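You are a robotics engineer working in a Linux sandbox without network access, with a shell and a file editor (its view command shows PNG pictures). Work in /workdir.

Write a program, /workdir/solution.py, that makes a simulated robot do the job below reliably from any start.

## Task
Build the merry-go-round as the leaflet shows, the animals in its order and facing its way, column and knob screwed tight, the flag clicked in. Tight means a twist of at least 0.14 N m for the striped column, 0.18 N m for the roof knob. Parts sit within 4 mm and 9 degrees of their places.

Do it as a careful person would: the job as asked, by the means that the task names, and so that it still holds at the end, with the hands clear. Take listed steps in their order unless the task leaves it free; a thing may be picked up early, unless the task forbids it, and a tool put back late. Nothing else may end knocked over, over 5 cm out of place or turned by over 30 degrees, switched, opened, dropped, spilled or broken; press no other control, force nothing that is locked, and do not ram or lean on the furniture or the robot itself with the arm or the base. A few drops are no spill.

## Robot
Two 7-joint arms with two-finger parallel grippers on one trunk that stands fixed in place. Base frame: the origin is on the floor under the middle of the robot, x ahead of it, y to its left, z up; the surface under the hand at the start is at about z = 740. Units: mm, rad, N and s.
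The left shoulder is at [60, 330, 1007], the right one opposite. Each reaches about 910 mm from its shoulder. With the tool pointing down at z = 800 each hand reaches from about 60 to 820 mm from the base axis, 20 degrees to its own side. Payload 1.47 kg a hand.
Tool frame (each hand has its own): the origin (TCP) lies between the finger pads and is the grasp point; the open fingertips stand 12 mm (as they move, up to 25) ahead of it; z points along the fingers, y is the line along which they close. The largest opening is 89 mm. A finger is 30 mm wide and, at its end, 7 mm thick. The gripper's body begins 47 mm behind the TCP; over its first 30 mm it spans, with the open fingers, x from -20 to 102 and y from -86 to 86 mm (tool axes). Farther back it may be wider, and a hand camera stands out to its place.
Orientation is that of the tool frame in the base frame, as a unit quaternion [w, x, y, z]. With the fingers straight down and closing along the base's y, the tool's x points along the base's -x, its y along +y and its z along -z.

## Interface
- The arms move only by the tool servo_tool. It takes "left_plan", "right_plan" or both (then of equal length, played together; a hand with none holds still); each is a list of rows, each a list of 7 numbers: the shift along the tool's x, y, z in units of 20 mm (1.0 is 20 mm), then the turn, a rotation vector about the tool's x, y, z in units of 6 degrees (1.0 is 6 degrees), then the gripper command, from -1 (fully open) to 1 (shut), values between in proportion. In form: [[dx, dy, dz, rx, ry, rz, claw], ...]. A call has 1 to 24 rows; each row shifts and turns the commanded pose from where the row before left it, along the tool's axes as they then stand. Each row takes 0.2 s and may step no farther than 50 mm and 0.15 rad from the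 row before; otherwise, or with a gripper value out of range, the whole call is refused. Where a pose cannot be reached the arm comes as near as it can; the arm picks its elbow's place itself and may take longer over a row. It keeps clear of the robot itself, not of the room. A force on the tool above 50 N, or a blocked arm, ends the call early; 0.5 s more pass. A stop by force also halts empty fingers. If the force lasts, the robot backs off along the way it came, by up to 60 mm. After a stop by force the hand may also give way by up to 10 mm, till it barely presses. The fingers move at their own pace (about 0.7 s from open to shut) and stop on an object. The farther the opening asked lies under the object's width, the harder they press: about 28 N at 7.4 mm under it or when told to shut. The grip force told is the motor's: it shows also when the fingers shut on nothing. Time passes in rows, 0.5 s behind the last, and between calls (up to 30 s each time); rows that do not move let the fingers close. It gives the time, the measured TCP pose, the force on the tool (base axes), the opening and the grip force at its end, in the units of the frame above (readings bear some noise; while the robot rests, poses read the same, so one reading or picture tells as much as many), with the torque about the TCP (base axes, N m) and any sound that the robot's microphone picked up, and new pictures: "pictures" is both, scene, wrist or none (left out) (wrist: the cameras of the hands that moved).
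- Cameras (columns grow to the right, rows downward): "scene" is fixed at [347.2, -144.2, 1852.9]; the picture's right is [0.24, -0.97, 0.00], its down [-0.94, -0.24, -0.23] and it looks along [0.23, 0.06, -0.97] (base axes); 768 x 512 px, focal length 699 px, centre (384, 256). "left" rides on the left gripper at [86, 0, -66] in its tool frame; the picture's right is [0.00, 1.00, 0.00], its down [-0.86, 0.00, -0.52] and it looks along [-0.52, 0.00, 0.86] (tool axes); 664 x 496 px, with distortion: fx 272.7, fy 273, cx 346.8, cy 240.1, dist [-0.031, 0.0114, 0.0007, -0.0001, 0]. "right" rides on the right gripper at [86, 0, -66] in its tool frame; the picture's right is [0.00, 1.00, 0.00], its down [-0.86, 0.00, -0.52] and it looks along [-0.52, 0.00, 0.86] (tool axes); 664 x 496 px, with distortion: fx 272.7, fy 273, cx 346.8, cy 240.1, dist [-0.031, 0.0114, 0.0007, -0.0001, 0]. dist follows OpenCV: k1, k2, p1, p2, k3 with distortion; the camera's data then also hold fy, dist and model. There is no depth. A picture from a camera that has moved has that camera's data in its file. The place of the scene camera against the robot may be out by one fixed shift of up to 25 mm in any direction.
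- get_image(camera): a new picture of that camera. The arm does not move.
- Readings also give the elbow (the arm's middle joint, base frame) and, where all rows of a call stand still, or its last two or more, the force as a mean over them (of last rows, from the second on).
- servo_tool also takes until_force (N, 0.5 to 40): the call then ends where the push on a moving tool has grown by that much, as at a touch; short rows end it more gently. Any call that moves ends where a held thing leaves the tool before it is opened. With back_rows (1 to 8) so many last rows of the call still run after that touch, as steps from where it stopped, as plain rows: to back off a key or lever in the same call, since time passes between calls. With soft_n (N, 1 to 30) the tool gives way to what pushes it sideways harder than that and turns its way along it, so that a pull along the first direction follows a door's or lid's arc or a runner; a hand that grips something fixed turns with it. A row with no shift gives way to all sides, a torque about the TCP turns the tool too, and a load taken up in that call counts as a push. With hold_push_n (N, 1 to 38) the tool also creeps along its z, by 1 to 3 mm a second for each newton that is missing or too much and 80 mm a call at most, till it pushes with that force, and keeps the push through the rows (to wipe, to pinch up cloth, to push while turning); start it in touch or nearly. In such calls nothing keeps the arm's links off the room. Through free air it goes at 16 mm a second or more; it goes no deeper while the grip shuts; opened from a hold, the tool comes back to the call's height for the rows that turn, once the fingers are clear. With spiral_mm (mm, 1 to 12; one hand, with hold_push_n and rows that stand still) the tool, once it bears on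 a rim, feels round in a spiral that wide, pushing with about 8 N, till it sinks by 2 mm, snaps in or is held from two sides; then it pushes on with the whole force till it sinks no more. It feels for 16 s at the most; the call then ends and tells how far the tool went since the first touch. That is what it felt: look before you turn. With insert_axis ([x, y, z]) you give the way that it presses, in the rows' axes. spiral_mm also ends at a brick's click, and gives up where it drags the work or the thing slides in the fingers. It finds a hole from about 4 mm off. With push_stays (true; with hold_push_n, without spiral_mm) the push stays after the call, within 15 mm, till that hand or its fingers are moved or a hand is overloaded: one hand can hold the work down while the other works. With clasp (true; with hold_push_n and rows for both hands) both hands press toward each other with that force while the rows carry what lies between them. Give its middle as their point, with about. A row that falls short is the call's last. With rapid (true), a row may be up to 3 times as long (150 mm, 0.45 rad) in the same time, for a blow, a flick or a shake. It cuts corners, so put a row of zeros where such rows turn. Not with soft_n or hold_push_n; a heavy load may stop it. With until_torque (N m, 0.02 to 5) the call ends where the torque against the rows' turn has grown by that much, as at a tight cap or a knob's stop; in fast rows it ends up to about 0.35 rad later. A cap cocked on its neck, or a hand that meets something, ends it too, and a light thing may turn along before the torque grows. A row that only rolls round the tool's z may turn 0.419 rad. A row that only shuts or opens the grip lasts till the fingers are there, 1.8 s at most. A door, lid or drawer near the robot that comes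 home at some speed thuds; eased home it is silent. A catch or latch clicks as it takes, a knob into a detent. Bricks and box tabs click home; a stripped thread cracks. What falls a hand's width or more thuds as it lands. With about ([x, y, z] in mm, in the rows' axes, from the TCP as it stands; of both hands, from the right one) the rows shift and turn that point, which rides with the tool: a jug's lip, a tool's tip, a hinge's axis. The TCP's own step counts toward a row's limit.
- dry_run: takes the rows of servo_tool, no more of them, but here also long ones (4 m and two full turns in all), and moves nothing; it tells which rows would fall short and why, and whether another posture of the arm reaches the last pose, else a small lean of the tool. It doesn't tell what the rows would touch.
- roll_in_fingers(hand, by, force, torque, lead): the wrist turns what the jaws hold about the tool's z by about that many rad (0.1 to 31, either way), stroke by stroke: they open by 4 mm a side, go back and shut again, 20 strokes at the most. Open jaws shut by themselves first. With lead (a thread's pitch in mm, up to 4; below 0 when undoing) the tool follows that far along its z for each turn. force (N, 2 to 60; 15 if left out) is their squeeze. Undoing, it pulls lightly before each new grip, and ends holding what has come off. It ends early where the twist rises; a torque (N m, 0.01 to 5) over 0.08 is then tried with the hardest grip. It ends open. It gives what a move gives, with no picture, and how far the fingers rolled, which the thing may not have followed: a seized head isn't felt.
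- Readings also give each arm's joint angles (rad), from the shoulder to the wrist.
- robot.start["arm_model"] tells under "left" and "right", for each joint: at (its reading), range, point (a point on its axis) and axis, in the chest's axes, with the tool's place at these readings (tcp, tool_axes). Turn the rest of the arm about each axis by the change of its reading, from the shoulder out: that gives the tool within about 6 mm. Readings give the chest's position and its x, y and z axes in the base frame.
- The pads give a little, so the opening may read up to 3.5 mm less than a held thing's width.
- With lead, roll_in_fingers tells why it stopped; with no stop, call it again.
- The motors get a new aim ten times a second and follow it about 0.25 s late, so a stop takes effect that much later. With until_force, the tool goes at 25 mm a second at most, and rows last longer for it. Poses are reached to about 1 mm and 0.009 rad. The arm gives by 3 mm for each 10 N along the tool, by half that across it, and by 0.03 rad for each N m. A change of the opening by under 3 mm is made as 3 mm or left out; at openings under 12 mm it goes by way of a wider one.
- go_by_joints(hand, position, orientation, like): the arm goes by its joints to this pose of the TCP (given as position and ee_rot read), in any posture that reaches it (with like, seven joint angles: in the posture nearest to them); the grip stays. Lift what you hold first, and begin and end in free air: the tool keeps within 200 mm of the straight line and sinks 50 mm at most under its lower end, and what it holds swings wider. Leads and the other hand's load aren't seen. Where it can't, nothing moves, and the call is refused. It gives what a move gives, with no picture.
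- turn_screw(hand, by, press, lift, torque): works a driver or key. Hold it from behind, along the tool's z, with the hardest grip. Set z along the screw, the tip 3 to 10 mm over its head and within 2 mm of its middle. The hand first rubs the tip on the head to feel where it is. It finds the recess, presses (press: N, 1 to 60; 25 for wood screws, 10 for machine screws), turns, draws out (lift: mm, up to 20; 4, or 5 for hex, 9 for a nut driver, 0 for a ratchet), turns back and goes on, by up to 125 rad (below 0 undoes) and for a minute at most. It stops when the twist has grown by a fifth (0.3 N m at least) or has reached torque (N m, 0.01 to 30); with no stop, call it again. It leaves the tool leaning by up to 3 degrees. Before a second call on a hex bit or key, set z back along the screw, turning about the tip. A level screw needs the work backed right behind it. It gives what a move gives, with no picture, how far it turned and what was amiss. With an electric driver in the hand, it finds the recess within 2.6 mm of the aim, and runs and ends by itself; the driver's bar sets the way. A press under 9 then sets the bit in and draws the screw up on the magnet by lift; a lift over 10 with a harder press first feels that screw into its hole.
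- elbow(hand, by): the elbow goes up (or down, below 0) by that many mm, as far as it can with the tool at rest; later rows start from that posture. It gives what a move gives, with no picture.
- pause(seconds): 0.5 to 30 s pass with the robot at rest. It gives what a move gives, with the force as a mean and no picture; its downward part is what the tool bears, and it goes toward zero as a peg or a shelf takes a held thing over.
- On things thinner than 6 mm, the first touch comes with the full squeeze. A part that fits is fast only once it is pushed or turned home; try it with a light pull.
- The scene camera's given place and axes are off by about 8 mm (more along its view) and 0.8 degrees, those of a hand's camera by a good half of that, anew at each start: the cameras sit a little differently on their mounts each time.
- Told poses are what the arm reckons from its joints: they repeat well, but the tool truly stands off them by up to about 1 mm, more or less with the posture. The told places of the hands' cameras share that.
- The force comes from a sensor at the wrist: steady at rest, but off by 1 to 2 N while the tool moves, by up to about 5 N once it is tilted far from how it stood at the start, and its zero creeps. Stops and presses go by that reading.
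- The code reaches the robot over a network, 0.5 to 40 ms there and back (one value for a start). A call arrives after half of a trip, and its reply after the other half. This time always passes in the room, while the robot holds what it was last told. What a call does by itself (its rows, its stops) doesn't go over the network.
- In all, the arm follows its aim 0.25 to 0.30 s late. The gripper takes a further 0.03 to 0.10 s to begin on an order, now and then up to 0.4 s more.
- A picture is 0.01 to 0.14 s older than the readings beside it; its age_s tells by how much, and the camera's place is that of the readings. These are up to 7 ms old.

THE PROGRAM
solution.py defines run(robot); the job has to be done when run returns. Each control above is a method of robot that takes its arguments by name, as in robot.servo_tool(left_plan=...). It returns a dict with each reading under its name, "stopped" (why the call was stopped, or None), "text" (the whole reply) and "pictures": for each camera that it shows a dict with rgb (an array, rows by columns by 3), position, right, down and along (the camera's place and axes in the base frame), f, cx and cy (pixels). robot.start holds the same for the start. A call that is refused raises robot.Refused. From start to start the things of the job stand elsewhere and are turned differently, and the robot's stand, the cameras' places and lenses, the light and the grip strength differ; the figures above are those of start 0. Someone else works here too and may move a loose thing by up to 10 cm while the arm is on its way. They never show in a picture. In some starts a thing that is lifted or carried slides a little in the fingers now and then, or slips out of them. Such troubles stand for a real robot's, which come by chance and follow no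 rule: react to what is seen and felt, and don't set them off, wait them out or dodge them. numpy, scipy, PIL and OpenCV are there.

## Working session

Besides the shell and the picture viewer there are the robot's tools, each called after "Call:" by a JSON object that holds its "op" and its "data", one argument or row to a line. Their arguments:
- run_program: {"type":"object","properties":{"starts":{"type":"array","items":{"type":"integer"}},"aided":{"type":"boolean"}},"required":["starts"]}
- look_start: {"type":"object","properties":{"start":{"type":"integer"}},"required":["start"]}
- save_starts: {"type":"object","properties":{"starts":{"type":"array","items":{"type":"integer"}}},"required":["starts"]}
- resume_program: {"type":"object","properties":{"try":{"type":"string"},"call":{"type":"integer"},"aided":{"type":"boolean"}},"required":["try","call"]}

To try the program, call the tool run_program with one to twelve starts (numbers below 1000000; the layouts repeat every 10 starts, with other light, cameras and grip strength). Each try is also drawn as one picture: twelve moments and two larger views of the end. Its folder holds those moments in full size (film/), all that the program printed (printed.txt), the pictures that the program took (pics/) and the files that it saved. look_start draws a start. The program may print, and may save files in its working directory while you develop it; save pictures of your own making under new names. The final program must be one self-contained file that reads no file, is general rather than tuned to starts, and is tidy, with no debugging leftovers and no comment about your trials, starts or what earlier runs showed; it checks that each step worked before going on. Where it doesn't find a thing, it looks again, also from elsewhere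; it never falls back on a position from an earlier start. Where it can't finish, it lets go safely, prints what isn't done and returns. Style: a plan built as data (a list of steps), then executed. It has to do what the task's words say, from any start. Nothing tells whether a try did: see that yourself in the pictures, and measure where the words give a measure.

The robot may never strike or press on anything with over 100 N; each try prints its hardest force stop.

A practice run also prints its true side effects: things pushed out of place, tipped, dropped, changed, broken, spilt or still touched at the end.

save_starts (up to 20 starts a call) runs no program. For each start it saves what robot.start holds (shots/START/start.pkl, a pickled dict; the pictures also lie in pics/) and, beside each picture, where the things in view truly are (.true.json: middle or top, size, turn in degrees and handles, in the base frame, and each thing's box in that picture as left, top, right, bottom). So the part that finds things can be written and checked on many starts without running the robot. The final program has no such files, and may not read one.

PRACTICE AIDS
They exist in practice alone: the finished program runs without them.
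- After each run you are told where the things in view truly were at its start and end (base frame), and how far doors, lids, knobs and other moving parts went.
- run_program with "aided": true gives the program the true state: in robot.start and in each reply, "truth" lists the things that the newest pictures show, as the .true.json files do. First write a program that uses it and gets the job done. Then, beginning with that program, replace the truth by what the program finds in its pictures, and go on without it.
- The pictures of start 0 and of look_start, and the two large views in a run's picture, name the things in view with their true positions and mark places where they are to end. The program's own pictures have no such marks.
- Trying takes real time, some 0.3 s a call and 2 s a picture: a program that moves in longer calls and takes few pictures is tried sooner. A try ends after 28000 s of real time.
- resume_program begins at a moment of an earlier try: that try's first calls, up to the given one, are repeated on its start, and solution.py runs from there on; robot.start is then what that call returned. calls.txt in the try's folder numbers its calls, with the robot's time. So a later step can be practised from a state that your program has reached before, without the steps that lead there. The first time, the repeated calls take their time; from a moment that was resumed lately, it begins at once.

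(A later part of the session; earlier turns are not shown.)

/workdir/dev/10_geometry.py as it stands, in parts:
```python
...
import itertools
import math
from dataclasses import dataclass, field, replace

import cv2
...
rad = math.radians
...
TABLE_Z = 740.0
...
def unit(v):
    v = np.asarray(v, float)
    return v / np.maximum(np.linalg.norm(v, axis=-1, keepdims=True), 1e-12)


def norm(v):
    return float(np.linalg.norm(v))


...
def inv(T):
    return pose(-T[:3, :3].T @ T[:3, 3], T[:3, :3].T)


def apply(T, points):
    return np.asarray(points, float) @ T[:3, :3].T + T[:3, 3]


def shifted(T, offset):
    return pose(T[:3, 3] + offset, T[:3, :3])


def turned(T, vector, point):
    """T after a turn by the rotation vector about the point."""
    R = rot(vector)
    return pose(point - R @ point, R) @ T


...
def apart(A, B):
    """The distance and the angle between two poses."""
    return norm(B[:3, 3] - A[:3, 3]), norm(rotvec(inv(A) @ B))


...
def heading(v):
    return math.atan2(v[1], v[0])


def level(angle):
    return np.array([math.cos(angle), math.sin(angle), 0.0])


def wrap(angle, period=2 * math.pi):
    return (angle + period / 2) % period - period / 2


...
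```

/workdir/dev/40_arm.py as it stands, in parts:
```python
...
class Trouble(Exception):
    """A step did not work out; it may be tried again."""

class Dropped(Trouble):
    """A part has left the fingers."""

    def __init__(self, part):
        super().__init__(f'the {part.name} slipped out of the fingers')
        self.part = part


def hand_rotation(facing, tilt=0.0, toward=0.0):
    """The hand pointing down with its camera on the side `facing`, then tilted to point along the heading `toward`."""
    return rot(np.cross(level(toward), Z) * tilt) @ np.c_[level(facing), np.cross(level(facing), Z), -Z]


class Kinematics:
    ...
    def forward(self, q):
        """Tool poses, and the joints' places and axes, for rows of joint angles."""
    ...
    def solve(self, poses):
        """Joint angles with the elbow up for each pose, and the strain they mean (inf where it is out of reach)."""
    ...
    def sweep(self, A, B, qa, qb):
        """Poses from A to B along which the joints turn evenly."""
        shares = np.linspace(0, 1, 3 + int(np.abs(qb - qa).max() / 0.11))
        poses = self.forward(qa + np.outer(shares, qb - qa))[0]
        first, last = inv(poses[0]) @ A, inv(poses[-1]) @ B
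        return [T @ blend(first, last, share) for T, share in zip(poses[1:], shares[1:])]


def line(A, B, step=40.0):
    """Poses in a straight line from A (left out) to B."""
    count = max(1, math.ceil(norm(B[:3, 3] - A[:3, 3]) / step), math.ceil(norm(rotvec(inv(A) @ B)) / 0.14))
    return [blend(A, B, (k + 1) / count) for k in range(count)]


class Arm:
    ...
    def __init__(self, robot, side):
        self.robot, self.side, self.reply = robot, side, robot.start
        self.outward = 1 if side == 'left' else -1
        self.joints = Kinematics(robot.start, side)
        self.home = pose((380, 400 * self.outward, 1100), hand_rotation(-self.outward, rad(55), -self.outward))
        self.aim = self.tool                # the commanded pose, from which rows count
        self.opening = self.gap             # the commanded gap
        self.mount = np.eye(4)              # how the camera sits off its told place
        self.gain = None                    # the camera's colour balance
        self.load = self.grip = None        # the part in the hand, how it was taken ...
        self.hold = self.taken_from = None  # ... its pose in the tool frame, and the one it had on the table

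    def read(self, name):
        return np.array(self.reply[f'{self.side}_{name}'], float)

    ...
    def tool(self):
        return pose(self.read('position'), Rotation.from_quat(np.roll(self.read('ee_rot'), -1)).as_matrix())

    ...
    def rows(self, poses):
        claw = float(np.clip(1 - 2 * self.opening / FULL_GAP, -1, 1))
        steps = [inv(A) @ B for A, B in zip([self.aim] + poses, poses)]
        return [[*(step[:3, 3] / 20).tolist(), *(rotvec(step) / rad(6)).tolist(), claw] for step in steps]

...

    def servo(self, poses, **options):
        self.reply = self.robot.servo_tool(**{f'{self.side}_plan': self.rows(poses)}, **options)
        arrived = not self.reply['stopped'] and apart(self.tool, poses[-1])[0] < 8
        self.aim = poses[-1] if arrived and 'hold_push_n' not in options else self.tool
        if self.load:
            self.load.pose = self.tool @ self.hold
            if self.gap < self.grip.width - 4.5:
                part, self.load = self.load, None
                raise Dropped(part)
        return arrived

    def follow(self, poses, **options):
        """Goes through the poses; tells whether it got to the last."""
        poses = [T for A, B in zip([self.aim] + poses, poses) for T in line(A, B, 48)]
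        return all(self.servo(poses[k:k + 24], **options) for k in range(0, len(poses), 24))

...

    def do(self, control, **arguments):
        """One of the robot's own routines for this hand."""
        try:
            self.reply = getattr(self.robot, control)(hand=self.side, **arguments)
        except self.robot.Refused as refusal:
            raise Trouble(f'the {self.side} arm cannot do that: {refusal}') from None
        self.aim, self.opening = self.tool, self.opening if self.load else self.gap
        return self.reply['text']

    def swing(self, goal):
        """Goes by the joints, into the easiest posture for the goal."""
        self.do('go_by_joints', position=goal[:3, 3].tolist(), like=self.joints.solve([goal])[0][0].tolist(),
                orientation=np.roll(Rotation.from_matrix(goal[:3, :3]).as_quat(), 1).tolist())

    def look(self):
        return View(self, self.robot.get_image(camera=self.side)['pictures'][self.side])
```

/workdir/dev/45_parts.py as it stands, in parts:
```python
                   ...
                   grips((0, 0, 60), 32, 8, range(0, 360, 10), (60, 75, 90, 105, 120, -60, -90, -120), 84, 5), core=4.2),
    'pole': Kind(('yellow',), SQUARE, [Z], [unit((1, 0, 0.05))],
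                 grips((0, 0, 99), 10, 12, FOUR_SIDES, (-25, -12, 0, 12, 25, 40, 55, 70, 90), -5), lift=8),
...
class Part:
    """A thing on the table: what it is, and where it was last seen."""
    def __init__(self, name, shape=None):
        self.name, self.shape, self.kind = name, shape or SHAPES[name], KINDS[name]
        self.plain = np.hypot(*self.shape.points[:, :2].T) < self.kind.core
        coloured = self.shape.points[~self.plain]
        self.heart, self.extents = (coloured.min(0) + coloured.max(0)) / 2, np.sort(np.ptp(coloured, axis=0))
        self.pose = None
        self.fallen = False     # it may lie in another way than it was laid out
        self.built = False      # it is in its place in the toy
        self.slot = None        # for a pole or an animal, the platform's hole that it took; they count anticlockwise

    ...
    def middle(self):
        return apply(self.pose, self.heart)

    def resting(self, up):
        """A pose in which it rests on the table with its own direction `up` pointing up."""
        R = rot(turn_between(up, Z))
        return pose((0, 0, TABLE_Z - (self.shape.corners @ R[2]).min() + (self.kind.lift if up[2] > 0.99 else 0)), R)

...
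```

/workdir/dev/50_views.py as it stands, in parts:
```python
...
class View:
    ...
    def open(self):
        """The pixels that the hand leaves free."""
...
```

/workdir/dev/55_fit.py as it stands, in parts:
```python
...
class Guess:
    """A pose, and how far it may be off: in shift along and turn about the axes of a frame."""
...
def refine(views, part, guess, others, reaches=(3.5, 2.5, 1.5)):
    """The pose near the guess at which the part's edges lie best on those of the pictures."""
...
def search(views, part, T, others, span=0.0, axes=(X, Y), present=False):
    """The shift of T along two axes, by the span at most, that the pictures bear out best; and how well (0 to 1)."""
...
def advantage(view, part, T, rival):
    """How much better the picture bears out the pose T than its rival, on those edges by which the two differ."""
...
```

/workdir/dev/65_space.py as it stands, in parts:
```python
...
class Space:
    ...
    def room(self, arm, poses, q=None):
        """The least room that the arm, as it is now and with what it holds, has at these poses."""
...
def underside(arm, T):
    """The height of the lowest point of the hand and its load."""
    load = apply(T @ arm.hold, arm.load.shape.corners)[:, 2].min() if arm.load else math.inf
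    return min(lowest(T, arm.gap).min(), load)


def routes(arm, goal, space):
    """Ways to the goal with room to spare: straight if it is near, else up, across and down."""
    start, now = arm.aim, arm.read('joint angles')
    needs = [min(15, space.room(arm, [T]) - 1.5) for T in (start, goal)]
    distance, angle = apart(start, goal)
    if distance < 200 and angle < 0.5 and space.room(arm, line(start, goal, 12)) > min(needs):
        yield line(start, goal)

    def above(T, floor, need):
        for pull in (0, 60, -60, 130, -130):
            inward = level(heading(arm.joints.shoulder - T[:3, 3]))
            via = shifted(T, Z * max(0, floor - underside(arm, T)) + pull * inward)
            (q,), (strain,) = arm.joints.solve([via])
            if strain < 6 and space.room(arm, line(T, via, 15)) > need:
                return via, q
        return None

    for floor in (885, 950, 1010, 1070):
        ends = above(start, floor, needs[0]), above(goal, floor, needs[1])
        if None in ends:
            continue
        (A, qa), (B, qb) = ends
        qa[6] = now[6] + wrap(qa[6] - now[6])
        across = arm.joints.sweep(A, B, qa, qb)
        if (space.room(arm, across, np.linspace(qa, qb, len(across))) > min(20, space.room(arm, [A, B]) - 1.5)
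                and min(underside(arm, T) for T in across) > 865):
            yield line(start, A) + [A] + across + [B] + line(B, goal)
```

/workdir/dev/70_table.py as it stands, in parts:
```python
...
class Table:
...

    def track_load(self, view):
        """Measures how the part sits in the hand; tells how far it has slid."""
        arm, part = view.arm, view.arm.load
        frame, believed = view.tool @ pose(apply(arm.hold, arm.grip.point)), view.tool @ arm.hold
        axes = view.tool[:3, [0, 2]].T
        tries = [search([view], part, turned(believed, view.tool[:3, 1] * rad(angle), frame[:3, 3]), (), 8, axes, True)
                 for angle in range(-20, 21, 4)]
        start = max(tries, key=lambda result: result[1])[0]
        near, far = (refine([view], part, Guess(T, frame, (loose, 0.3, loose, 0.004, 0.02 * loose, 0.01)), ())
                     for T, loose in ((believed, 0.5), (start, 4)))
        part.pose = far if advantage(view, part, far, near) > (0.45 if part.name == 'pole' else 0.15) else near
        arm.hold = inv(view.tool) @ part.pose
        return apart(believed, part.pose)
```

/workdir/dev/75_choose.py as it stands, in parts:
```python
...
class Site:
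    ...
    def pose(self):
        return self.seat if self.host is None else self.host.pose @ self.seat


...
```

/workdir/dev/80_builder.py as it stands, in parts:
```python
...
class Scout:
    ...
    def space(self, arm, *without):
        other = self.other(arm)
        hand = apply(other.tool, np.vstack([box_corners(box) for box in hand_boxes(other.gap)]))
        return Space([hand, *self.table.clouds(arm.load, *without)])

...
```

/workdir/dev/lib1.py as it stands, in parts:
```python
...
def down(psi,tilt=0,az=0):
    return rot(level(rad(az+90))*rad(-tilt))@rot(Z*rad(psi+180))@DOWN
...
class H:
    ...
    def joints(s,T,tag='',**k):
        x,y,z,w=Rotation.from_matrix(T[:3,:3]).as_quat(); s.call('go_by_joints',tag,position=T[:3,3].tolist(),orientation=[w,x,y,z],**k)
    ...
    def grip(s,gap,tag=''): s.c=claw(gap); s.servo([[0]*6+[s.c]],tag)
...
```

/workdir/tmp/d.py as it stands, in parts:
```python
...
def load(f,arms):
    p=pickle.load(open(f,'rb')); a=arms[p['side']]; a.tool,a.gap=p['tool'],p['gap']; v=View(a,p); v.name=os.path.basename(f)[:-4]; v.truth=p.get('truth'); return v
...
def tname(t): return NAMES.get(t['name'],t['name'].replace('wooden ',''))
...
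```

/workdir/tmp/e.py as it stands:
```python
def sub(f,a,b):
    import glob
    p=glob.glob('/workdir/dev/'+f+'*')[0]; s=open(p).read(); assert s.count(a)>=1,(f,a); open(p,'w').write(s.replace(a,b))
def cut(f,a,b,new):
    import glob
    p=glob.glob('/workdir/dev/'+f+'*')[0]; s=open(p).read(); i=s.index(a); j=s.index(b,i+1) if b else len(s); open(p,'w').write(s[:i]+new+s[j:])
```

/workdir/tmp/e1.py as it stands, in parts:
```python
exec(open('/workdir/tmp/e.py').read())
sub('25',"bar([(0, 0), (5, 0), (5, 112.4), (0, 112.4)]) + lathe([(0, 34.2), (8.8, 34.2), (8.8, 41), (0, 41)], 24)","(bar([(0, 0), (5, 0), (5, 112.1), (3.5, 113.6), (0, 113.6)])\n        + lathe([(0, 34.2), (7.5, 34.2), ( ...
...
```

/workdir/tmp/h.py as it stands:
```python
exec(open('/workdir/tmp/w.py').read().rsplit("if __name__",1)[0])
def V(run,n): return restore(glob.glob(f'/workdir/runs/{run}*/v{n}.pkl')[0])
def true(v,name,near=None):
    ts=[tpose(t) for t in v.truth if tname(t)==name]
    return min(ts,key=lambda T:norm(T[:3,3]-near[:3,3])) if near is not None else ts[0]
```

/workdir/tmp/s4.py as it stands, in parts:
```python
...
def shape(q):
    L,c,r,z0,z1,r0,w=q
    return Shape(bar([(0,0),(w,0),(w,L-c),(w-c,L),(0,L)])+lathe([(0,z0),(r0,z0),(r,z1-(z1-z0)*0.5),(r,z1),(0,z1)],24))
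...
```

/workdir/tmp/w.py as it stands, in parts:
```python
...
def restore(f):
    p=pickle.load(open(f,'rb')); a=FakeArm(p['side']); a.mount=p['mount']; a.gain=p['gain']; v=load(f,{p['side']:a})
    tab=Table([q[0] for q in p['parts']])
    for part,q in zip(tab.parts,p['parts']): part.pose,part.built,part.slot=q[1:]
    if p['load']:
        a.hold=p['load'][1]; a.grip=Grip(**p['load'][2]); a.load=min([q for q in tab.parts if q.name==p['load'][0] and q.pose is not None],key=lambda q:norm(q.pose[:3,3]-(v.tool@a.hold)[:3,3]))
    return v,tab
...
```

```bash
cd /workdir && grep -h -i -E "rolled|twist" runs/0{08,09,10,11,12,18,19,20,21}*/{log,printed}.txt 2>/dev/null | cut -c1-420 | head -30; grep -h "roll_" runs/031_start1/log.txt | cut -c1-300; grep -h -i "snap" runs/025*/*.txt | cut -c1-300 | head -5
```

```text
roll r t 146.6 [591.1, -33.7, 947.2]  F [-0.1, 0.0, 0.1] M [0.0, -0.02, 0.0] gap 14.0 0.0 fingers rolled: 6.283 strokes: 3
roll r t 183.0 [590.4, -34.1, 946.1]  F [-0.6, -0.3, 0.2] M [0.05, -0.1, 0.0] gap 14.0 0.1 fingers rolled: 6.301 strokes: 4
roll r t 211.2 [590.0, -34.2, 945.3]  F [-0.5, 0.1, 0.5] M [-0.03, -0.09, -0.01] gap 14.0 0.0 fingers rolled: 6.301 strokes: 4
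roll r t 245.6 [589.9, -34.4, 944.3]  F [-0.6, -0.1, 0.3] M [0.01, -0.11, 0.01] gap 14.0 0.1 fingers rolled: 5.986 strokes: 5 stopped: the twist at the wrist rose to the torque asked for
roll r t 271.9 [589.7, -38.2, 944.5]  F [-0.3, -0.2, 0.5] M [0.02, -0.07, 0.0] gap 14.0 0.1 fingers rolled: 3.299 strokes: 4 stopped: it turns too hard, or the strokes slip, at about 0.12 N m
roll r t 295.2 [590.6, -40.7, 943.9]  F [-0.5, 0.1, -0.1] M [-0.01, -0.1, 0.0] gap 14.0 0.0 fingers rolled: 2.304 strokes: 4 stopped: it turns too hard, or the strokes slip, at about 0.13 N m
twist r t 299.0 [590.6, -40.8, 943.9]  F [-0.4, 0.1, 0.6] M [-0.02, -0.06, 0.07] gap 8.1 27.9
twist r t 300.6 [590.4, -40.6, 943.9]  F [-0.5, -0.3, 0.4] M [0.05, -0.04, 0.04] gap 8.1 27.6
twist r t 302.3 [590.6, -40.9, 943.9]  F [0.2, 0.1, 0.8] M [-0.02, 0.0, 0.03] gap 8.1 28.2
twist r t 303.9 [590.4, -40.7, 943.9]  F [-0.3, -0.1, 0.7] M [-0.01, -0.09, 0.06] gap 8.1 27.8
roll r t 322.9 [591.0, -40.7, 922.5]  F [-0.5, 0.0, 0.4] M [-0.01, -0.08, 0.0] gap 47.5 0.1 fingers rolled: 0.175 strokes: 2 stopped: the twist at the wrist rose to the torque asked for
roll r t 334.9 [591.0, -40.7, 922.5]  F [-0.1, 0.0, 0.3] M [-0.01, -0.03, 0.0] gap 47.5 0.0 fingers rolled: 0.017 strokes: 2 stopped: the twist at the wrist rose to the torque asked for
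twist r t 339.6 [591.0, -40.7, 922.6]  F [0.1, -0.3, 0.9] M [0.0, -0.02, 0.23] gap 31.6 27.3
twist r t 341.2 [590.9, -40.7, 922.6]  F [-0.2, -0.3, 0.6] M [-0.03, -0.05, 0.5] gap 31.6 28.0
twist r t 342.8 [590.8, -40.7, 922.6]  F [-0.4, 0.0, 0.3] M [-0.05, -0.03, 0.42] gap 31.6 28.0
twist r t 344.5 [590.4, -40.6, 922.8]  F [-0.5, 0.1, 0.2] M [-0.03, -0.07, 0.46] gap 31.6 28.4
roll r t 529.3 [590.5, -40.6, 991.7]  F [0.0, 0.0, 0.2] M [-0.01, -0.03, 0.0] gap 44.8 0.1 fingers rolled: 18.5 strokes: 7
roll r t 591.5 [590.3, -40.8, 989.5]  F [-0.1, -0.3, 0.2] M [0.03, -0.02, 0.0] gap 44.8 0.2 fingers rolled: 15.708 strokes: 6
roll r t 633.5 [590.1, -40.7, 989.5]  F [0.1, -0.4, 0.3] M [0.05, 0.0, 0.0] gap 44.8 0.1 fingers rolled: 3.194 strokes: 5 stopped: the twist at the wrist rose to the torque asked for
twist r t 637.8 [590.1, -40.7, 989.5]  F [-0.2, -0.7, 0.3] M [0.05, -0.09, 0.28] gap 30.0 28.4
twist r t 639.4 [590.2, -40.7, 989.5]  F [-0.2, -0.6, 0.1] M [0.08, -0.09, 0.22] gap 30.0 27.9
twist r t 641.1 [590.3, -40.6, 989.5]  F [-0.4, -0.2, 0.4] M [0.0, -0.11, 0.2] gap 30.0 27.1
 204   roll_ r [611.3 -51.6 923.5] F [-0.5  0.   0.3] gap 47.6 fingers rolled: 18.151 | strokes: 7
 205   roll_ r [611.4 -52.1 923.1] F [-0.3  0.   0.3] gap 47.6 fingers rolled: 6.912 | strokes: 6 | stopped: the twist at the wrist rose to the torque asked for
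push r t 694.2 [573.3, -49.6, 999.0] F [-7.1, -8.0, 29.9] M [-0.12, 0.0, 0.34] gap 15.7 heard: snap
```

```bash
cd /workdir && export OMP_NUM_THREADS=1 && sed -n '/== step 10/,$p' runs/031_start2/log.txt | cut -c1-190 | tail -n +84 | head -50; ls runs/031_start2/ | grep v5
```

```text
 503  line_up R site(None,None,0)
 504   track_load v504 -> (0.43,0.00) lion off [ 0.2  0.2 -1.4] yaw -1 tilt 6/0.4
 508   track_load v508 -> (0.32,0.01) lion off [-0.2  0.4 -1.8] yaw -1 tilt 6/0.4
 509  lower R site(None,None,0)
 510   sink R site(None,None,0) 0.50 -> True h 0.9 F [-0.4 -2.2  4.9]
 512 best [72] [4] -> 6.2 L (20, 0, 36, 22, 14) site(pole,3,0) 
 512 pick L lion (20, 0, 36, 22, 14)
 519  relocate v519 lion -> True lion off [-0.3  0.5  0.3] yaw 0 tilt 0/0.1
 521  relocate v521 lion -> True lion off [-0.4  0.9  0.6] yaw 0 tilt 0/0.1
 525 line_up L site(pole,3,0)
 526  ?? SLID lion [ 2.5 -0.5  0.5] down is [-0.6  0.2  0.8] tilt 14
 526  track_load v526 -> (4.83,0.17) lion off [-0.7  1.3  2. ] yaw 1 tilt 14/15.4
 526  lookout v526 site(pole,3,0) -> [485 -74 902]z[ 6 -4 -7]x[ 6 -4  7] 
 530  track_load v530 -> (0.31,0.00) lion off [-1.6  0.6  2.4] yaw -0 tilt 7/0.2
 530  track_toy v530 -> False platform off [12.1 10.2  0.2] yaw -10 tilt 0/0.2
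 530  !! Trouble the toy is not where it was
 530 line_up L site(pole,3,0)
 531  track_load v531 -> (0.40,0.00) lion off [-0.7  0.8  2.4] yaw -0 tilt 7/0.4
 531  lookout v531 site(pole,3,0) -> [485 -73 901]z[ 6 -4 -7]x[ 6 -4  7] 
 534  track_load v534 -> (0.16,0.00) lion off [-0.9  1.2  2.3] yaw -0 tilt 8/0.2
 534  track_toy v534 -> False platform off [12.1 10.2  0.2] yaw -10 tilt 0/0.2
 534  !! Trouble the toy is not where it was
 534 line_up L site(pole,3,0)
 535  track_load v535 -> (0.19,0.00) lion off [-0.9  0.2  2.2] yaw -0 tilt 8/0.3
 535  lookout v535 site(pole,3,0) -> [485 -74 901]z[ 6 -4 -7]x[ 6 -4  7] 
 538  track_load v538 -> (0.28,0.00) lion off [-0.9  0.2  2.2] yaw -0 tilt 8/0.3
 538  track_toy v538 -> False platform off [12.1 10.2  0.2] yaw -10 tilt 0/0.2
 538  !! Trouble the toy is not where it was
 538 recover the toy is not where it was
 538  line_up L site(None,None,0)
 539   track_load v539 -> (0.05,0.00) lion off [-1.   0.2  2.2] yaw -0 tilt 8/0.4
 541   travel failed L [ 485  -74 1076]z[ 6 -4 -7]x[ 6 -4  7] [659 126 803]z[-7 -3 -7]x[-6 -3  7] [ 0.6 -0.1  0.2  2.2 -0.3  0.2  0.4] the left arm cannot do that: it found no way there; not
 541   !! Trouble the left arm cannot do that: it found no way there; nothing moved
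 541 Traceback (most recent call last):
  File "solution.py", line 1911, in run
    try: _run(Spy(robot))
         ~~~~^^^^^^^^^^^^
  File "solution.py", line 1799, in run
    if not builder.carry_out(step):
           ~~~~~~~~~~~~~~~~~^^^^^^
  File "solution.py", line 1896, in carry_out
    return _carry_out(self, step)
  File "solution.py", line 1763, in carry_out
    self.recover(trouble)
    ~~~~~~~~~~~~^^^^^^^^^
  File "solution.py", line 1838, in g
    r = f(self, *a, **k)
  File "solution.py", line 1741, in recover
    self.set_down(arm, Site(None, arm.taken_from, 14.0 * (arm.load.name == 'pole')))
    ~~~~~~~~~~~~~^^^^^^^^^^^^^^^^^^^^^^^^^^^^^^^^^^^^^^^^^^^^^^^^^^^^^^^^^^^^^^^^^^^
v504.pkl
v508.pkl
v519.pkl
v52.pkl
v521.pkl
v526.pkl
v530.pkl
v531.pkl
v534.pkl
v535.pkl
v538.pkl
v539.pkl
v55.pkl
v58.pkl
```

```bash
cd /workdir && export OMP_NUM_THREADS=1 && python3 tmp/w.py 031_start2 431 434 526 530 2>&1 | tail -2; grep -E "^ ?(50[89]|51[0-9]) " runs/031_start2/calls.txt | cut -c1-160; head -3 runs/031_start2/calls.txt | cut -c1-200; ls runs/031_start2 | grep -v '^v[0-9]'
```

```text
508 1002.0 s get_image
509 1003.2 s servo_tool
510 1005.3 s servo_tool
511 1006.5 s servo_tool
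512 1008.3 s servo_tool
513 1009.8 s dry_run
514 1015.2 s servo_tool
515 1018.1 s servo_tool
516 1019.3 s servo_tool
517 1019.4 s dry_run
518 1024.4 s servo_tool
519 1024.4 s get_image
1 0.2 s dry_run
2 5.6 s servo_tool
3 6.7 s servo_tool
calls.txt
film
film.png
log.txt
pics
printed.txt
solution.py
state0.pkl
state1.pkl
state10.pkl
state2.pkl
state3.pkl
state4.pkl
state5.pkl
state6.pkl
state7.pkl
state8.pkl
state9.pkl
```

View /workdir/tmp/a.png

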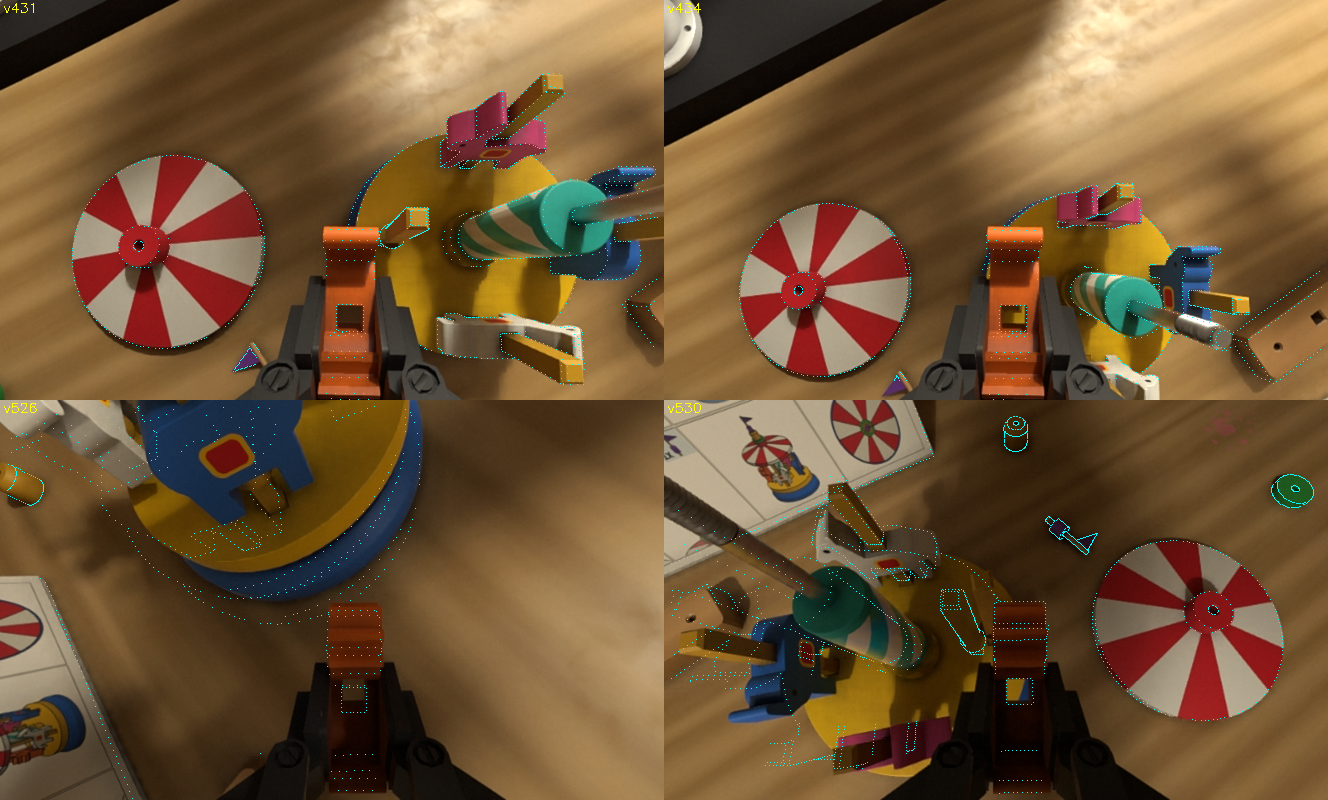

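```bash
cd /workdir && grep -E "travel failed|go_by|dry " runs/03[01]_*/log.txt | grep -v "\[ *380\.\|\[ *379\." | cut -c6-260 | awk '{k=$1; n[k]++; if(n[k]<=7) print}'; grep -c go_by runs/03[01]_*/log.txt; grep -h "== step" runs/031_start6/log.txt
```

```text
030_start7/log.txt: 349  go_by l [ 659.9  -50.4 1157.6] F [0.4 0.  0.4] gap 9.9 
030_start7/log.txt: 350  travel failed L [662 -48 902]z[ 4 -3 -9]x[ 7 -6  5] [659 -50 892]z[ 4 -3 -9]x[ 7 -6  5] [ 0.5  0.6  0.1  1.6  0.1  0.4 -0.3] the left hand was stopped on its way
030_start7/log.txt: 355  go_by l [ 629.4  -19.7 1154.2] F [0.  0.  0.4] gap 9.9 
030_start9/log.txt: 461  go_by l [ 613.4  155.2 1080.6] F [ 0.6  0.8 -0.7] gap 20.0 
031_start0/log.txt: 161  travel failed R [ 560   47 1009]z[ 3  3 -9]x[7 6 4] [ 554  -40 1020]z[  0   0 -10]x[8 6 0] [-2.4 -1.1  2.   0.4 -1.9 -1.5  2.8] the right hand cannot get clear
031_start0/log.txt: 162  dry right hand would fall short: row 1, 2, 3, 4 (row 1: the arm is stretched; short by 20.0 mm and 0.105 rad; another posture of the arm reaches the last pose)
031_start0/log.txt: 163  dry right hand would fall short: row 3, 4, 5, 6, 7, 8, 9 (row 3: the arm is stretched; short by 9.0 mm and 0.052 rad; another posture of the arm reaches the last pose)
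031_start0/log.txt: 164  dry right hand would fall short: row 3, 4, 5, 6, 7, 8, 9 (row 3: the arm is stretched; short by 9.0 mm and 0.052 rad; another posture of the arm reaches the last pose)
031_start0/log.txt: 165  dry right hand would fall short: row 1, 3, 4, 5, 6, 7, 8, 9 (row 1: the arm is stretched; short by 29.0 mm and 0.0 rad; another posture of the arm reaches the last pose)
031_start0/log.txt: 166  dry right hand would fall short: row 1, 2, 3, 5, 6, 7, 8, 9, 10, 11 (row 1: the arm is stretched; short by 28.0 mm and 0.0 rad; another posture of the arm reaches the last pose)
031_start0/log.txt: 167  travel failed R [ 560   47 1012]z[ 3  3 -9]x[7 6 4] [ 554  -40 1020]z[  0   0 -10]x[8 6 0] [-2.4 -1.1  2.   0.4 -1.9 -1.5  2.8] the right hand cannot get clear
031_start2/log.txt: 541   travel failed L [ 485  -74 1076]z[ 6 -4 -7]x[ 6 -4  7] [659 126 803]z[-7 -3 -7]x[-6 -3  7] [ 0.6 -0.1  0.2  2.2 -0.3  0.2  0.4] the left arm cannot do that: it found no way there; nothing moved
031_start2/log.txt:    self.do('go_by_joints', position=goal[:3, 3].tolist(), like=self.joints.solve([goal])[0][0].tolist(),
031_start5/log.txt:   7  go_by l [ 329.9  170.3 1085.5] F [ 0.2 -0.1  0. ] gap 88.7 
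031_start5/log.txt: 300  dry left hand would fall short: row 18, 19, 20, 21 (row 18: joint 1 at its end (1 is at the shoulder); short by 25.0 mm and 0.14 rad; another posture of the arm reaches the last pose)
031_start5/log.txt: 301  dry left hand would fall short: row 23 (row 23: joint 1, 7 at its end (1 is at the shoulder); short by 80.0 mm and 0.0 rad; another posture of the arm reaches the last pose)
031_start5/log.txt: 301  travel failed L [530 -78 885]z[ 6 -2 -8]x[ 8 -3  6] [601 523 853]z[-3 -5 -8]x[-4 -7  6] [-1.1 -1.5  1.5  2.   1.7  1.  -0.4] the left hand has no free way
031_start5/log.txt: 604   travel failed R [ 727 -421  920]z[  0   0 -10]x[10  0  0] [ 727 -429  797]z[  0   0 -10]x[10  0  0] [-0.1  0.8 -0.   1.   0.   1.3 -0.1] the knob slipped out of the fingers
runs/030_start3/log.txt:4
runs/030_start4/log.txt:1
runs/030_start7/log.txt:39
runs/030_start9/log.txt:9
runs/031_start0/log.txt:3
runs/031_start1/log.txt:2
runs/031_start2/log.txt:4
runs/031_start5/log.txt:5
runs/031_start6/log.txt:3
runs/031_start8/log.txt:4
  73 == step 0 bearing ring t=146.3 cpu=53 pics=20
 101 == step 1 platform t=215.8 cpu=60 pics=27
 130 == step 2 column t=261.9 cpu=64 pics=34
 193 == step 3 pole t=466.5 cpu=70 pics=46
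 224 == step 4 pole t=515.0 cpu=73 pics=52
 248 == step 5 pole t=551.9 cpu=75 pics=58
 275 == step 6 pole t=591.4 cpu=78 pics=64
 304 == step 7 pony t=643.7 cpu=81 pics=70
 335 == step 8 elephant t=702.0 cpu=83 pics=76
 362 == step 9 rabbit t=752.0 cpu=86 pics=82
 411 == step 10 lion t=823.4 cpu=90 pics=88
 436 == step 11 roof t=862.5 cpu=92 pics=94
 464 == step 12 crown ring t=906.3 cpu=95 pics=101
 488 == step 13 knob t=941.9 cpu=99 pics=107
```

```bash
cd /workdir && cp -r dev dev_031
cat > tmp/edit1.py <<'E'
exec(open('/workdir/tmp/e.py').read())
sub('10','import math\nfrom dataclasses','import math\nimport re\nfrom dataclasses')
# ---- arm
cut('40','class Dropped(Trouble)','def hand_rotation','')
sub('40',"""        self.hold = self.taken_from = None  # ... its pose in the tool frame, and the one it had on the table
""","""        self.hold = self.taken_from = None  # ... its pose in the tool frame, and the one it had on the table
        self.sounds = []                    # what has been heard since it was taken
""")
cut('40','    def servo(self','    def follow','''    def note(self, reply):
        self.reply, self.aim = reply, None
        self.aim = self.tool
        self.sounds += re.findall(r'heard: (.*)', reply['text'])
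        if self.load:
            self.load.pose = self.tool @ self.hold
            if self.gap < self.grip.width - 4.5:
                part, self.load = self.load, None
                part.lose(fallen=True)
                raise Trouble(f'the {part.name} slipped out of the fingers')

    def servo(self, poses, **options):
        self.note(self.robot.servo_tool(**{f'{self.side}_plan': self.rows(poses)}, **options))
        arrived = not self.reply['stopped'] and apart(self.tool, poses[-1])[0] < 8
        if arrived and 'hold_push_n' not in options:
            self.aim = poses[-1]
        return arrived

'''.replace("        self.reply, self.aim = reply, None\n","        self.reply = reply\n"))
cut('40','    def do(self','    def swing','''    def do(self, control, **arguments):
        """One of the robot's own routines for this hand."""
        try:
            self.note(getattr(self.robot, control)(hand=self.side, **arguments))
        except self.robot.Refused as refusal:
            raise Trouble(f'the {self.side} arm cannot do that: {refusal}') from None
        return self.reply['text']

    def raise_elbow(self):
        """The elbow tends to sink as the tool travels, which would in the end leave the arm in a cramped posture."""
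        for _ in range(2):
            off = norm(self.read('elbow') - self.joints.forward(self.joints.solve([self.aim])[0])[1][0, 3])
            if off > 45:
                self.do('elbow', by=min(2 * off, 250))

''')
# ---- parts
sub('45',"""        self.pose = None
        self.fallen = False     # it may lie in another way than it was laid out
""","""        self.pose = None
        self.lost_at = None     # the spot of the table over which it was last known to be
        self.fallen = False     # it may lie in another way than it was laid out
""")
sub('45',"""    def resting(self, up):""","""    def lose(self, fallen=False):
        self.lost_at, self.fallen = np.r_[self.middle[:2], TABLE_Z], self.fallen or fallen
        self.pose, self.built, self.slot = None, False, None

    def resting(self, up):""")
sub('45','unit((1, 0, 0.05))','unit((1, 0, -0.05))')
# ---- routes
cut('65','def routes(',None,'''def ways_up(arm, T, floor, space):
    """Poses with the hand and its load above the floor that have a free straight way to the pose T."""
    need, inward = min(15, space.room(arm, [T]) - 1.5), level(heading(arm.joints.shoulder - T[:3, 3]))
    for pull in (0, 60, -60, 130, -130, 220):
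        via = shifted(T, Z * max(0, floor - underside(arm, T)) + pull * inward)
        if arm.joints.solve([via])[1][0] < 6 and space.room(arm, line(T, via, 15)) > need:
            yield via


def routes(arm, goal, space):
    """Ways to the goal with room to spare, as lists of legs: straight if it is near, else up and across, then down."""
    start, roll = arm.aim, arm.read('joint angles')[6]
    distance, angle = apart(start, goal)
    need = min(15, space.room(arm, [start, goal]) - 1.5)
    if distance < 200 and angle < 0.5 and space.room(arm, line(start, goal, 12)) > need:
        yield [line(start, goal)]
    A = B = None
    for floor in (885, 950, 1010, 1070, 840):
        A, B = next(ways_up(arm, start, floor, space), A), next(ways_up(arm, goal, floor, space), B)
        if A is None or B is None:
            continue
        qa, qb = arm.joints.solve([A, B])[0]
        qa[6] = roll + wrap(qa[6] - roll)
        across = arm.joints.sweep(A, B, qa, qb)
        if (space.room(arm, across, np.linspace(qa, qb, len(across))) > min(20, space.room(arm, [A, B]) - 1.5)
                and min(underside(arm, T) for T in across) > min(865, floor - 10)):
            yield [line(start, A) + [A] + across] + [line(B, goal)] * (apart(B, goal)[0] > 1)
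''')
# ---- load tracking
cut('70','    def track_load',None,'''    def track_load(self, view):
        """Measures how the part sits in the hand; tells how far it has slid.

        Only a clear gain in the picture makes it believe in a slide, and only a clearer one in a swivel.
        """
        arm, part = view.arm, view.arm.load
        frame, believed = view.tool @ pose(apply(arm.hold, arm.grip.point)), view.tool @ arm.hold

        def fit(T, slide, swivel):
            return refine([view], part, Guess(T, frame, (slide, 0.3, slide, 0.004, swivel, 0.01)), ())

        tries = {angle: search([view], part, turned(believed, view.tool[:3, 1] * rad(angle), frame[:3, 3]), (), 8,
                               view.tool[:3, [0, 2]].T, True) for angle in range(-20, 21, 4)}
        slid, swivelled = fit(tries[0][0], 4, 0.004), fit(max(tries.values(), key=lambda result: result[1])[0], 4, 0.08)
        part.pose = fit(believed, 0.5, 0.004)
        for rival, margin in ((slid, 0.15), (swivelled, 0.35)):
            if advantage(view, part, rival, part.pose) > margin + 0.2 * (part.name == 'pole'):
                part.pose = rival
        arm.hold = inv(view.tool) @ part.pose
        return apart(believed, part.pose)
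''')
E
python3 tmp/edit1.py && grep -n "Dropped" dev/*.py | head; sed -n 1,60p tmp/d.py
```

```text
dev/80_builder.py:471:        if isinstance(trouble, Dropped):
# dev harness for offline vision work
import pickle,glob,sys,time,os,types
for f in sorted(glob.glob('/workdir/dev/[0-9][0-9]_*.py')):
    if int(os.path.basename(f)[:2])<=int(os.environ.get('UPTO',69)): exec(compile(open(f).read(),f,'exec'))
class FakeArm:
    def __init__(s,side): s.side=side; s.mount=np.eye(4); s.gain=None; s.load=None
def load(f,arms):
    p=pickle.load(open(f,'rb')); a=arms[p['side']]; a.tool,a.gap=p['tool'],p['gap']; v=View(a,p); v.name=os.path.basename(f)[:-4]; v.truth=p.get('truth'); return v
NAMES={'merry-go-round base':'base','round platform':'platform','square pole':'pole','striped roof':'roof','striped column':'column','roof knob':'knob','peg flag':'flag'}
def tname(t): return NAMES.get(t['name'],t['name'].replace('wooden ',''))
def tpose(t):
    n=tname(t); y=rad(t['yaw']); R=rot(Z*y); sh=SHAPES[n]
    if n=='column' and t['tilt']>45: R=np.c_[-Z,np.cross(level(y),-Z),level(y)]
    if n=='flag' and t['tilt']>45: a=level(y-math.pi/2); x=unit(level(y)-0.21*Z); R=np.c_[x,np.cross(a,x),a]
    return pose(np.array(t['centre'])-R@sh.middle,R)
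def overlay(v,items,size=None,box=None,k=2):
    im=np.clip(v.rgb[...,::-1],0,255).astype(np.uint8); E=[Edges(v,p,T,[]) for p,T in items]; uv=np.vstack([e.pixels for e in E]+[np.zeros((0,2))])
    if size and len(uv):
        lo,hi=uv.min(0),uv.max(0); c=(lo+hi)/2; k=size/((hi-lo).max()+16); A=np.array([[k,0,size/2-k*c[0]],[0,k,size/2-k*c[1]]]); out=(size,size)
    elif size: return np.zeros((size,size,3),np.uint8)
    else: A=np.array([[k,0,0],[0,k,0.]]); out=(int(664*k),int(340*k))
    im=cv2.warpAffine(im,A,out,flags=cv2.INTER_CUBIC)
    for u in (uv*k+A[:,2]).round().astype(int): cv2.circle(im,tuple(u.tolist()),1 if size else 0,(255,255,0),-1)
    cv2.putText(im,v.name,(3,12),0,0.4,(0,255,255)); return im
def tile(ims,cols,out='/workdir/tmp/a.png'):
    H=max(i.shape[0] for i in ims);W=max(i.shape[1] for i in ims)
    ims=[cv2.copyMakeBorder(i,0,H-i.shape[0],0,W-i.shape[1],0) for i in ims]
    while len(ims)%cols: ims.append(np.zeros_like(ims[0]))
    cv2.imwrite(out,np.vstack([np.hstack(ims[i:i+cols]) for i in range(0,len(ims),cols)]))
np.set_printoptions(suppress=True,linewidth=170)
```

```bash
cd /workdir && cat > tmp/s6.py <<'E'
exec(open('/workdir/tmp/h.py').read())
import re
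np.set_printoptions(precision=1)
for d in [x for a in sys.argv[1:] for x in sorted(glob.glob(f'/workdir/runs/{a}*'))]:
    hold=None; out=[]
    for l in open(d+'/log.txt'):
        if ' pick ' in l or '== end' in l:
            if out: print(d[-10:],' | '.join(out))
            hold=None; k=0; out=[]
        m=re.search(r'track_load v(\d+) .*\) ([a-z ]+) off',l)
        if not m or k>2: continue
        v,tab=restore(f'{d}/v{m[1]}.pkl'); a=v.arm; k+=1
        if hold is None: hold=hold0=a.hold; out=[f'{m[1]} {m[2][:6]:6s}']
        a.hold=hold; r=tab.track_load(v); hold=a.hold; p=a.load
        ts=[t for t in v.truth if tname(t)==p.name]
        if not ts: continue
        t=min(ts,key=lambda t:norm(np.array(t['centre'])-p.middle)); e=apply(p.pose,p.shape.middle)-t['centre']; e0=apply(v.tool@hold0,p.shape.middle)-t['centre']
        if k==3 or r[0]>1.5: out.append(f"#{k} moved {r[0]:.1f},{np.degrees(r[1]):.0f} err {norm(e[:2]):.1f},{e[2]:.1f} (pick {norm(e0[:2]):.1f},{e0[2]:.1f}) tilt {t['tilt']}/{np.degrees(math.acos(min(1,p.pose[2,2]))):.0f}")
E
export OMP_NUM_THREADS=1; (timeout 550 python3 tmp/s6.py 031_start1 031_start2 031_start0 > tmp/o1.txt 2>&1 & timeout 550 python3 tmp/s6.py 031_start5 031_start6 031_start8 > tmp/o2.txt 2>&1; wait); cat tmp/o1.txt tmp/o2.txt | cut -c5-200
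```

```text
start1 123 bearin | #3 moved 0.4,0 err 0.3,0.1 (pick 1.0,0.3) tilt 0/0
start1 154 platfo
start1 180 column | #3 moved 0.7,0 err 0.7,-0.7 (pick 0.5,-0.6) tilt 0/0
start1 221 pole   | #3 moved 0.5,0 err 0.8,-0.2 (pick 0.3,-0.3) tilt 0/0
start1 247 pole   | #3 moved 0.3,0 err 0.2,-0.7 (pick 0.6,-0.7) tilt 0/0
start1 271 pole   | #3 moved 0.6,0 err 0.9,0.9 (pick 0.5,0.9) tilt 1/0
start1 294 pole   | #3 moved 0.4,0 err 0.7,0.2 (pick 0.6,0.1) tilt 0/0
start1 319 pony   | #3 moved 0.4,0 err 1.2,0.3 (pick 0.9,0.2) tilt 0/0
start1 344 elepha | #2 moved 3.0,0 err 0.2,-0.1 (pick 0.9,3.9) tilt 1/1 | #3 moved 1.1,0 err 0.5,0.9 (pick 0.8,3.7) tilt 1/1
start1 369 rabbit | #3 moved 0.2,0 err 0.6,0.4 (pick 0.8,-0.3) tilt 1/1
start1 395 lion   | #1 moved 1.9,0 err 1.0,-0.6 (pick 0.9,-2.2) tilt 14/14 | #3 moved 0.1,0 err 0.5,-0.1 (pick 0.4,-1.5) tilt 1/1
start1 428 roof  
start1 450 crown  | #3 moved 0.3,0 err 0.7,-0.1 (pick 0.7,-0.3) tilt 0/0
start1 473 knob   | #3 moved 0.3,0 err 1.1,-0.2 (pick 1.3,0.0) tilt 1/0
start2 83 bearin | #3 moved 0.4,0 err 0.5,-0.5 (pick 0.2,-0.5) tilt 0/0
start2 116 platfo
start2 141 column | #3 moved 0.4,0 err 0.3,0.0 (pick 0.7,0.6) tilt 0/0
start2 183 pole   | #3 moved 0.2,0 err 1.3,0.0 (pick 1.0,-0.3) tilt 0/0
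start2 208 pole   | #3 moved 0.4,0 err 0.3,0.4 (pick 0.1,-0.0) tilt 0/0
start2 231 pole   | #3 moved 0.4,0 err 1.2,0.4 (pick 0.8,0.0) tilt 0/0
start2 265 pole   | #3 moved 0.4,0 err 0.6,0.3 (pick 0.7,0.3) tilt 1/1
start2 291 pony   | #1 moved 3.5,0 err 0.9,-0.1 (pick 1.2,-3.1) tilt 15/14 | #3 moved 0.2,0 err 0.3,0.8 (pick 1.3,-3.1) tilt 0/1
start2 341 elepha | #3 moved 0.5,0 err 0.5,0.5 (pick 0.3,-2.0) tilt 1/0
start2 365 rabbit | #1 moved 3.2,4 err 0.5,-0.6 (pick 1.1,-0.3) tilt 0/4
start2 386 rabbit | #3 moved 0.6,0 err 0.7,-0.1 (pick 1.0,-1.0) tilt 1/0
start2 427 lion   | #3 moved 0.4,0 err 1.1,-2.0 (pick 1.8,-2.5) tilt 3/0
start2 526 lion   | #1 moved 3.2,0 err 1.1,-0.1 (pick 2.3,-1.3) tilt 14/14 | #3 moved 0.2,0 err 0.4,0.3 (pick 2.2,-1.5) tilt 7/10
start0 83 bearin | #3 moved 0.2,0 err 0.8,-0.6 (pick 0.3,-0.2) tilt 0/0
start0 114 platfo
start0 145 column | #3 moved 0.3,0 err 0.9,-0.6 (pick 0.9,-0.4) tilt 0/0
start5 84 bearin | #3 moved 0.2,0 err 0.5,0.0 (pick 0.9,-0.1) tilt 0/0
start5 116 platfo
start5 144 column | #3 moved 0.4,0 err 0.5,-0.3 (pick 0.3,-0.6) tilt 1/0
start5 187 pole   | #3 moved 0.3,0 err 0.6,0.4 (pick 0.5,0.1) tilt 0/0
start5 210 pole   | #3 moved 0.4,0 err 1.2,-0.4 (pick 1.2,-0.4) tilt 0/0
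start5 235 pole   | #3 moved 0.1,0 err 0.9,-0.6 (pick 0.7,-0.7) tilt 0/0
start5 260 pole   | #3 moved 0.4,0 err 1.0,0.4 (pick 1.1,-0.1) tilt 0/0
start5 284 pony   | #3 moved 0.4,0 err 0.4,1.0 (pick 0.8,0.4) tilt 1/1
start5 325 elepha | #3 moved 0.2,0 err 0.6,1.5 (pick 0.6,0.8) tilt 1/0
start5 350 rabbit | #3 moved 0.1,0 err 0.7,1.6 (pick 0.7,0.8) tilt 2/2
start5 374 lion   | #3 moved 0.2,0 err 0.0,0.3 (pick 0.7,0.4) tilt 0/0
start5 407 roof  
start5 429 crown  | #3 moved 0.2,0 err 0.4,-0.4 (pick 1.3,-0.7) tilt 0/0
start5 452 knob   | #3 moved 0.3,0 err 0.3,-0.7 (pick 0.1,-0.7) tilt 0/0
start6 87 bearin | #3 moved 0.3,0 err 0.2,-0.5 (pick 0.4,-0.5) tilt 0/0
start6 118 platfo
start6 144 column
start6 162 column | #3 moved 0.3,0 err 1.3,-1.7 (pick 0.8,-1.5) tilt 0/0
start6 208 pole   | #3 moved 0.2,0 err 0.1,0.2 (pick 0.2,0.2) tilt 1/0
start6 234 pole   | #3 moved 0.6,0 err 0.1,-0.2 (pick 0.4,-0.5) tilt 0/0
start6 259 pole   | #3 moved 0.4,0 err 0.5,0.9 (pick 0.5,0.1) tilt 1/0
start6 290 pole   | #3 moved 0.5,0 err 0.8,1.2 (pick 1.7,0.5) tilt 3/1
start6 320 pony   | #3 moved 0.4,0 err 0.5,0.8 (pick 0.2,0.2) tilt 0/1
start6 346 elepha | #3 moved 0.4,0 err 0.5,-0.4 (pick 1.0,-0.8) tilt 0/0
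start6 373 rabbit | #3 moved 0.3,0 err 0.8,1.7 (pick 0.7,0.7) tilt 1/0
start6 421 lion   | #3 moved 0.1,0 err 0.9,0.2 (pick 1.0,0.3) tilt 1/1
start6 452 roof  
start6 474 crown  | #3 moved 0.3,0 err 0.3,-0.2 (pick 0.7,-0.0) tilt 0/0
start6 498 knob   | #3 moved 0.2,0 err 0.7,0.2 (pick 0.6,-0.2) tilt 0/0
start8 84 bearin | #3 moved 0.2,0 err 1.5,0.2 (pick 1.7,-0.1) tilt 0/0
start8 116 platfo | #2 moved 2.5,0 err 0.2,-0.3 (pick 0.4,2.2) tilt 0/0
start8 144 column | #3 moved 0.1,0 err 1.2,-1.7 (pick 1.2,-2.1) tilt 0/0
start8 187 pole   | #3 moved 0.6,0 err 0.5,-0.1 (pick 0.8,-0.3) tilt 0/1
start8 214 pole   | #3 moved 0.3,0 err 0.4,-0.2 (pick 0.7,-0.2) tilt 0/0
start8 238 pole   | #3 moved 0.4,0 err 1.1,-1.4 (pick 0.6,-1.2) tilt 0/0
start8 263 pole   | #3 moved 0.3,0 err 1.2,0.8 (pick 0.6,0.3) tilt 0/0
start8 293 pony   | #3 moved 0.3,0 err 0.2,0.5 (pick 0.5,-0.4) tilt 1/1
start8 324 elepha | #3 moved 0.2,0 err 1.4,-0.4 (pick 0.9,-0.7) tilt 1/1
start8 353 rabbit | #3 moved 0.5,0 err 0.5,1.1 (pick 0.6,-0.6) tilt 1/1
start8 378 lion   | #3 moved 0.1,0 err 0.3,0.2 (pick 0.3,-0.6) tilt 1/1
start8 412 roof  
start8 434 crown  | #3 moved 0.2,0 err 1.8,0.7 (pick 1.6,0.0) tilt 0/0
start8 457 knob   | #3 moved 0.4,0 err 1.7,-0.7 (pick 1.9,-0.8) tilt 0/0
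```

```bash
cd /workdir && for r in 1 2 5 6 8; do awk '/ confirm /{c=1} /== step/{c=0} c&&/track_upright/{for(i=1;i<=NF;i++) if($i=="->") printf "%s:%s ", $4, $(i+1)}' runs/031_start$r/log.txt; echo; done; grep -h "track_toy.*False" runs/031*/log.txt | wc -l; grep -h -c "inspect" runs/031*/log.txt
```

```text
bearing:0.75 platform:0.93 column:0.63 pole:0.80 pole:0.81 pole:0.80 pole:0.78 pony:0.74 elephant:0.61 rabbit:0.89 lion:0.85 roof:0.75 crown:0.80 
bearing:0.87 platform:0.85 column:0.83 pole:0.61 pole:0.80 pole:0.74 pole:0.63 pony:0.59 elephant:0.81 rabbit:0.81 
bearing:0.80 platform:0.90 column:0.64 pole:0.74 pole:0.66 pole:0.74 pole:0.81 pony:0.85 elephant:0.82 rabbit:0.80 lion:0.83 roof:0.86 crown:0.84 
bearing:0.89 platform:0.86 column:0.77 pole:0.66 pole:0.67 pole:0.68 pole:0.72 pony:0.83 elephant:0.70 rabbit:0.86 lion:0.79 roof:0.88 crown:0.87 
bearing:0.89 platform:0.86 column:0.72 pole:0.68 pole:0.75 pole:0.68 pole:0.78 pony:0.91 elephant:0.80 rabbit:0.80 lion:0.82 roof:0.82 crown:0.89 
5
1
2
1
2
2
2
```

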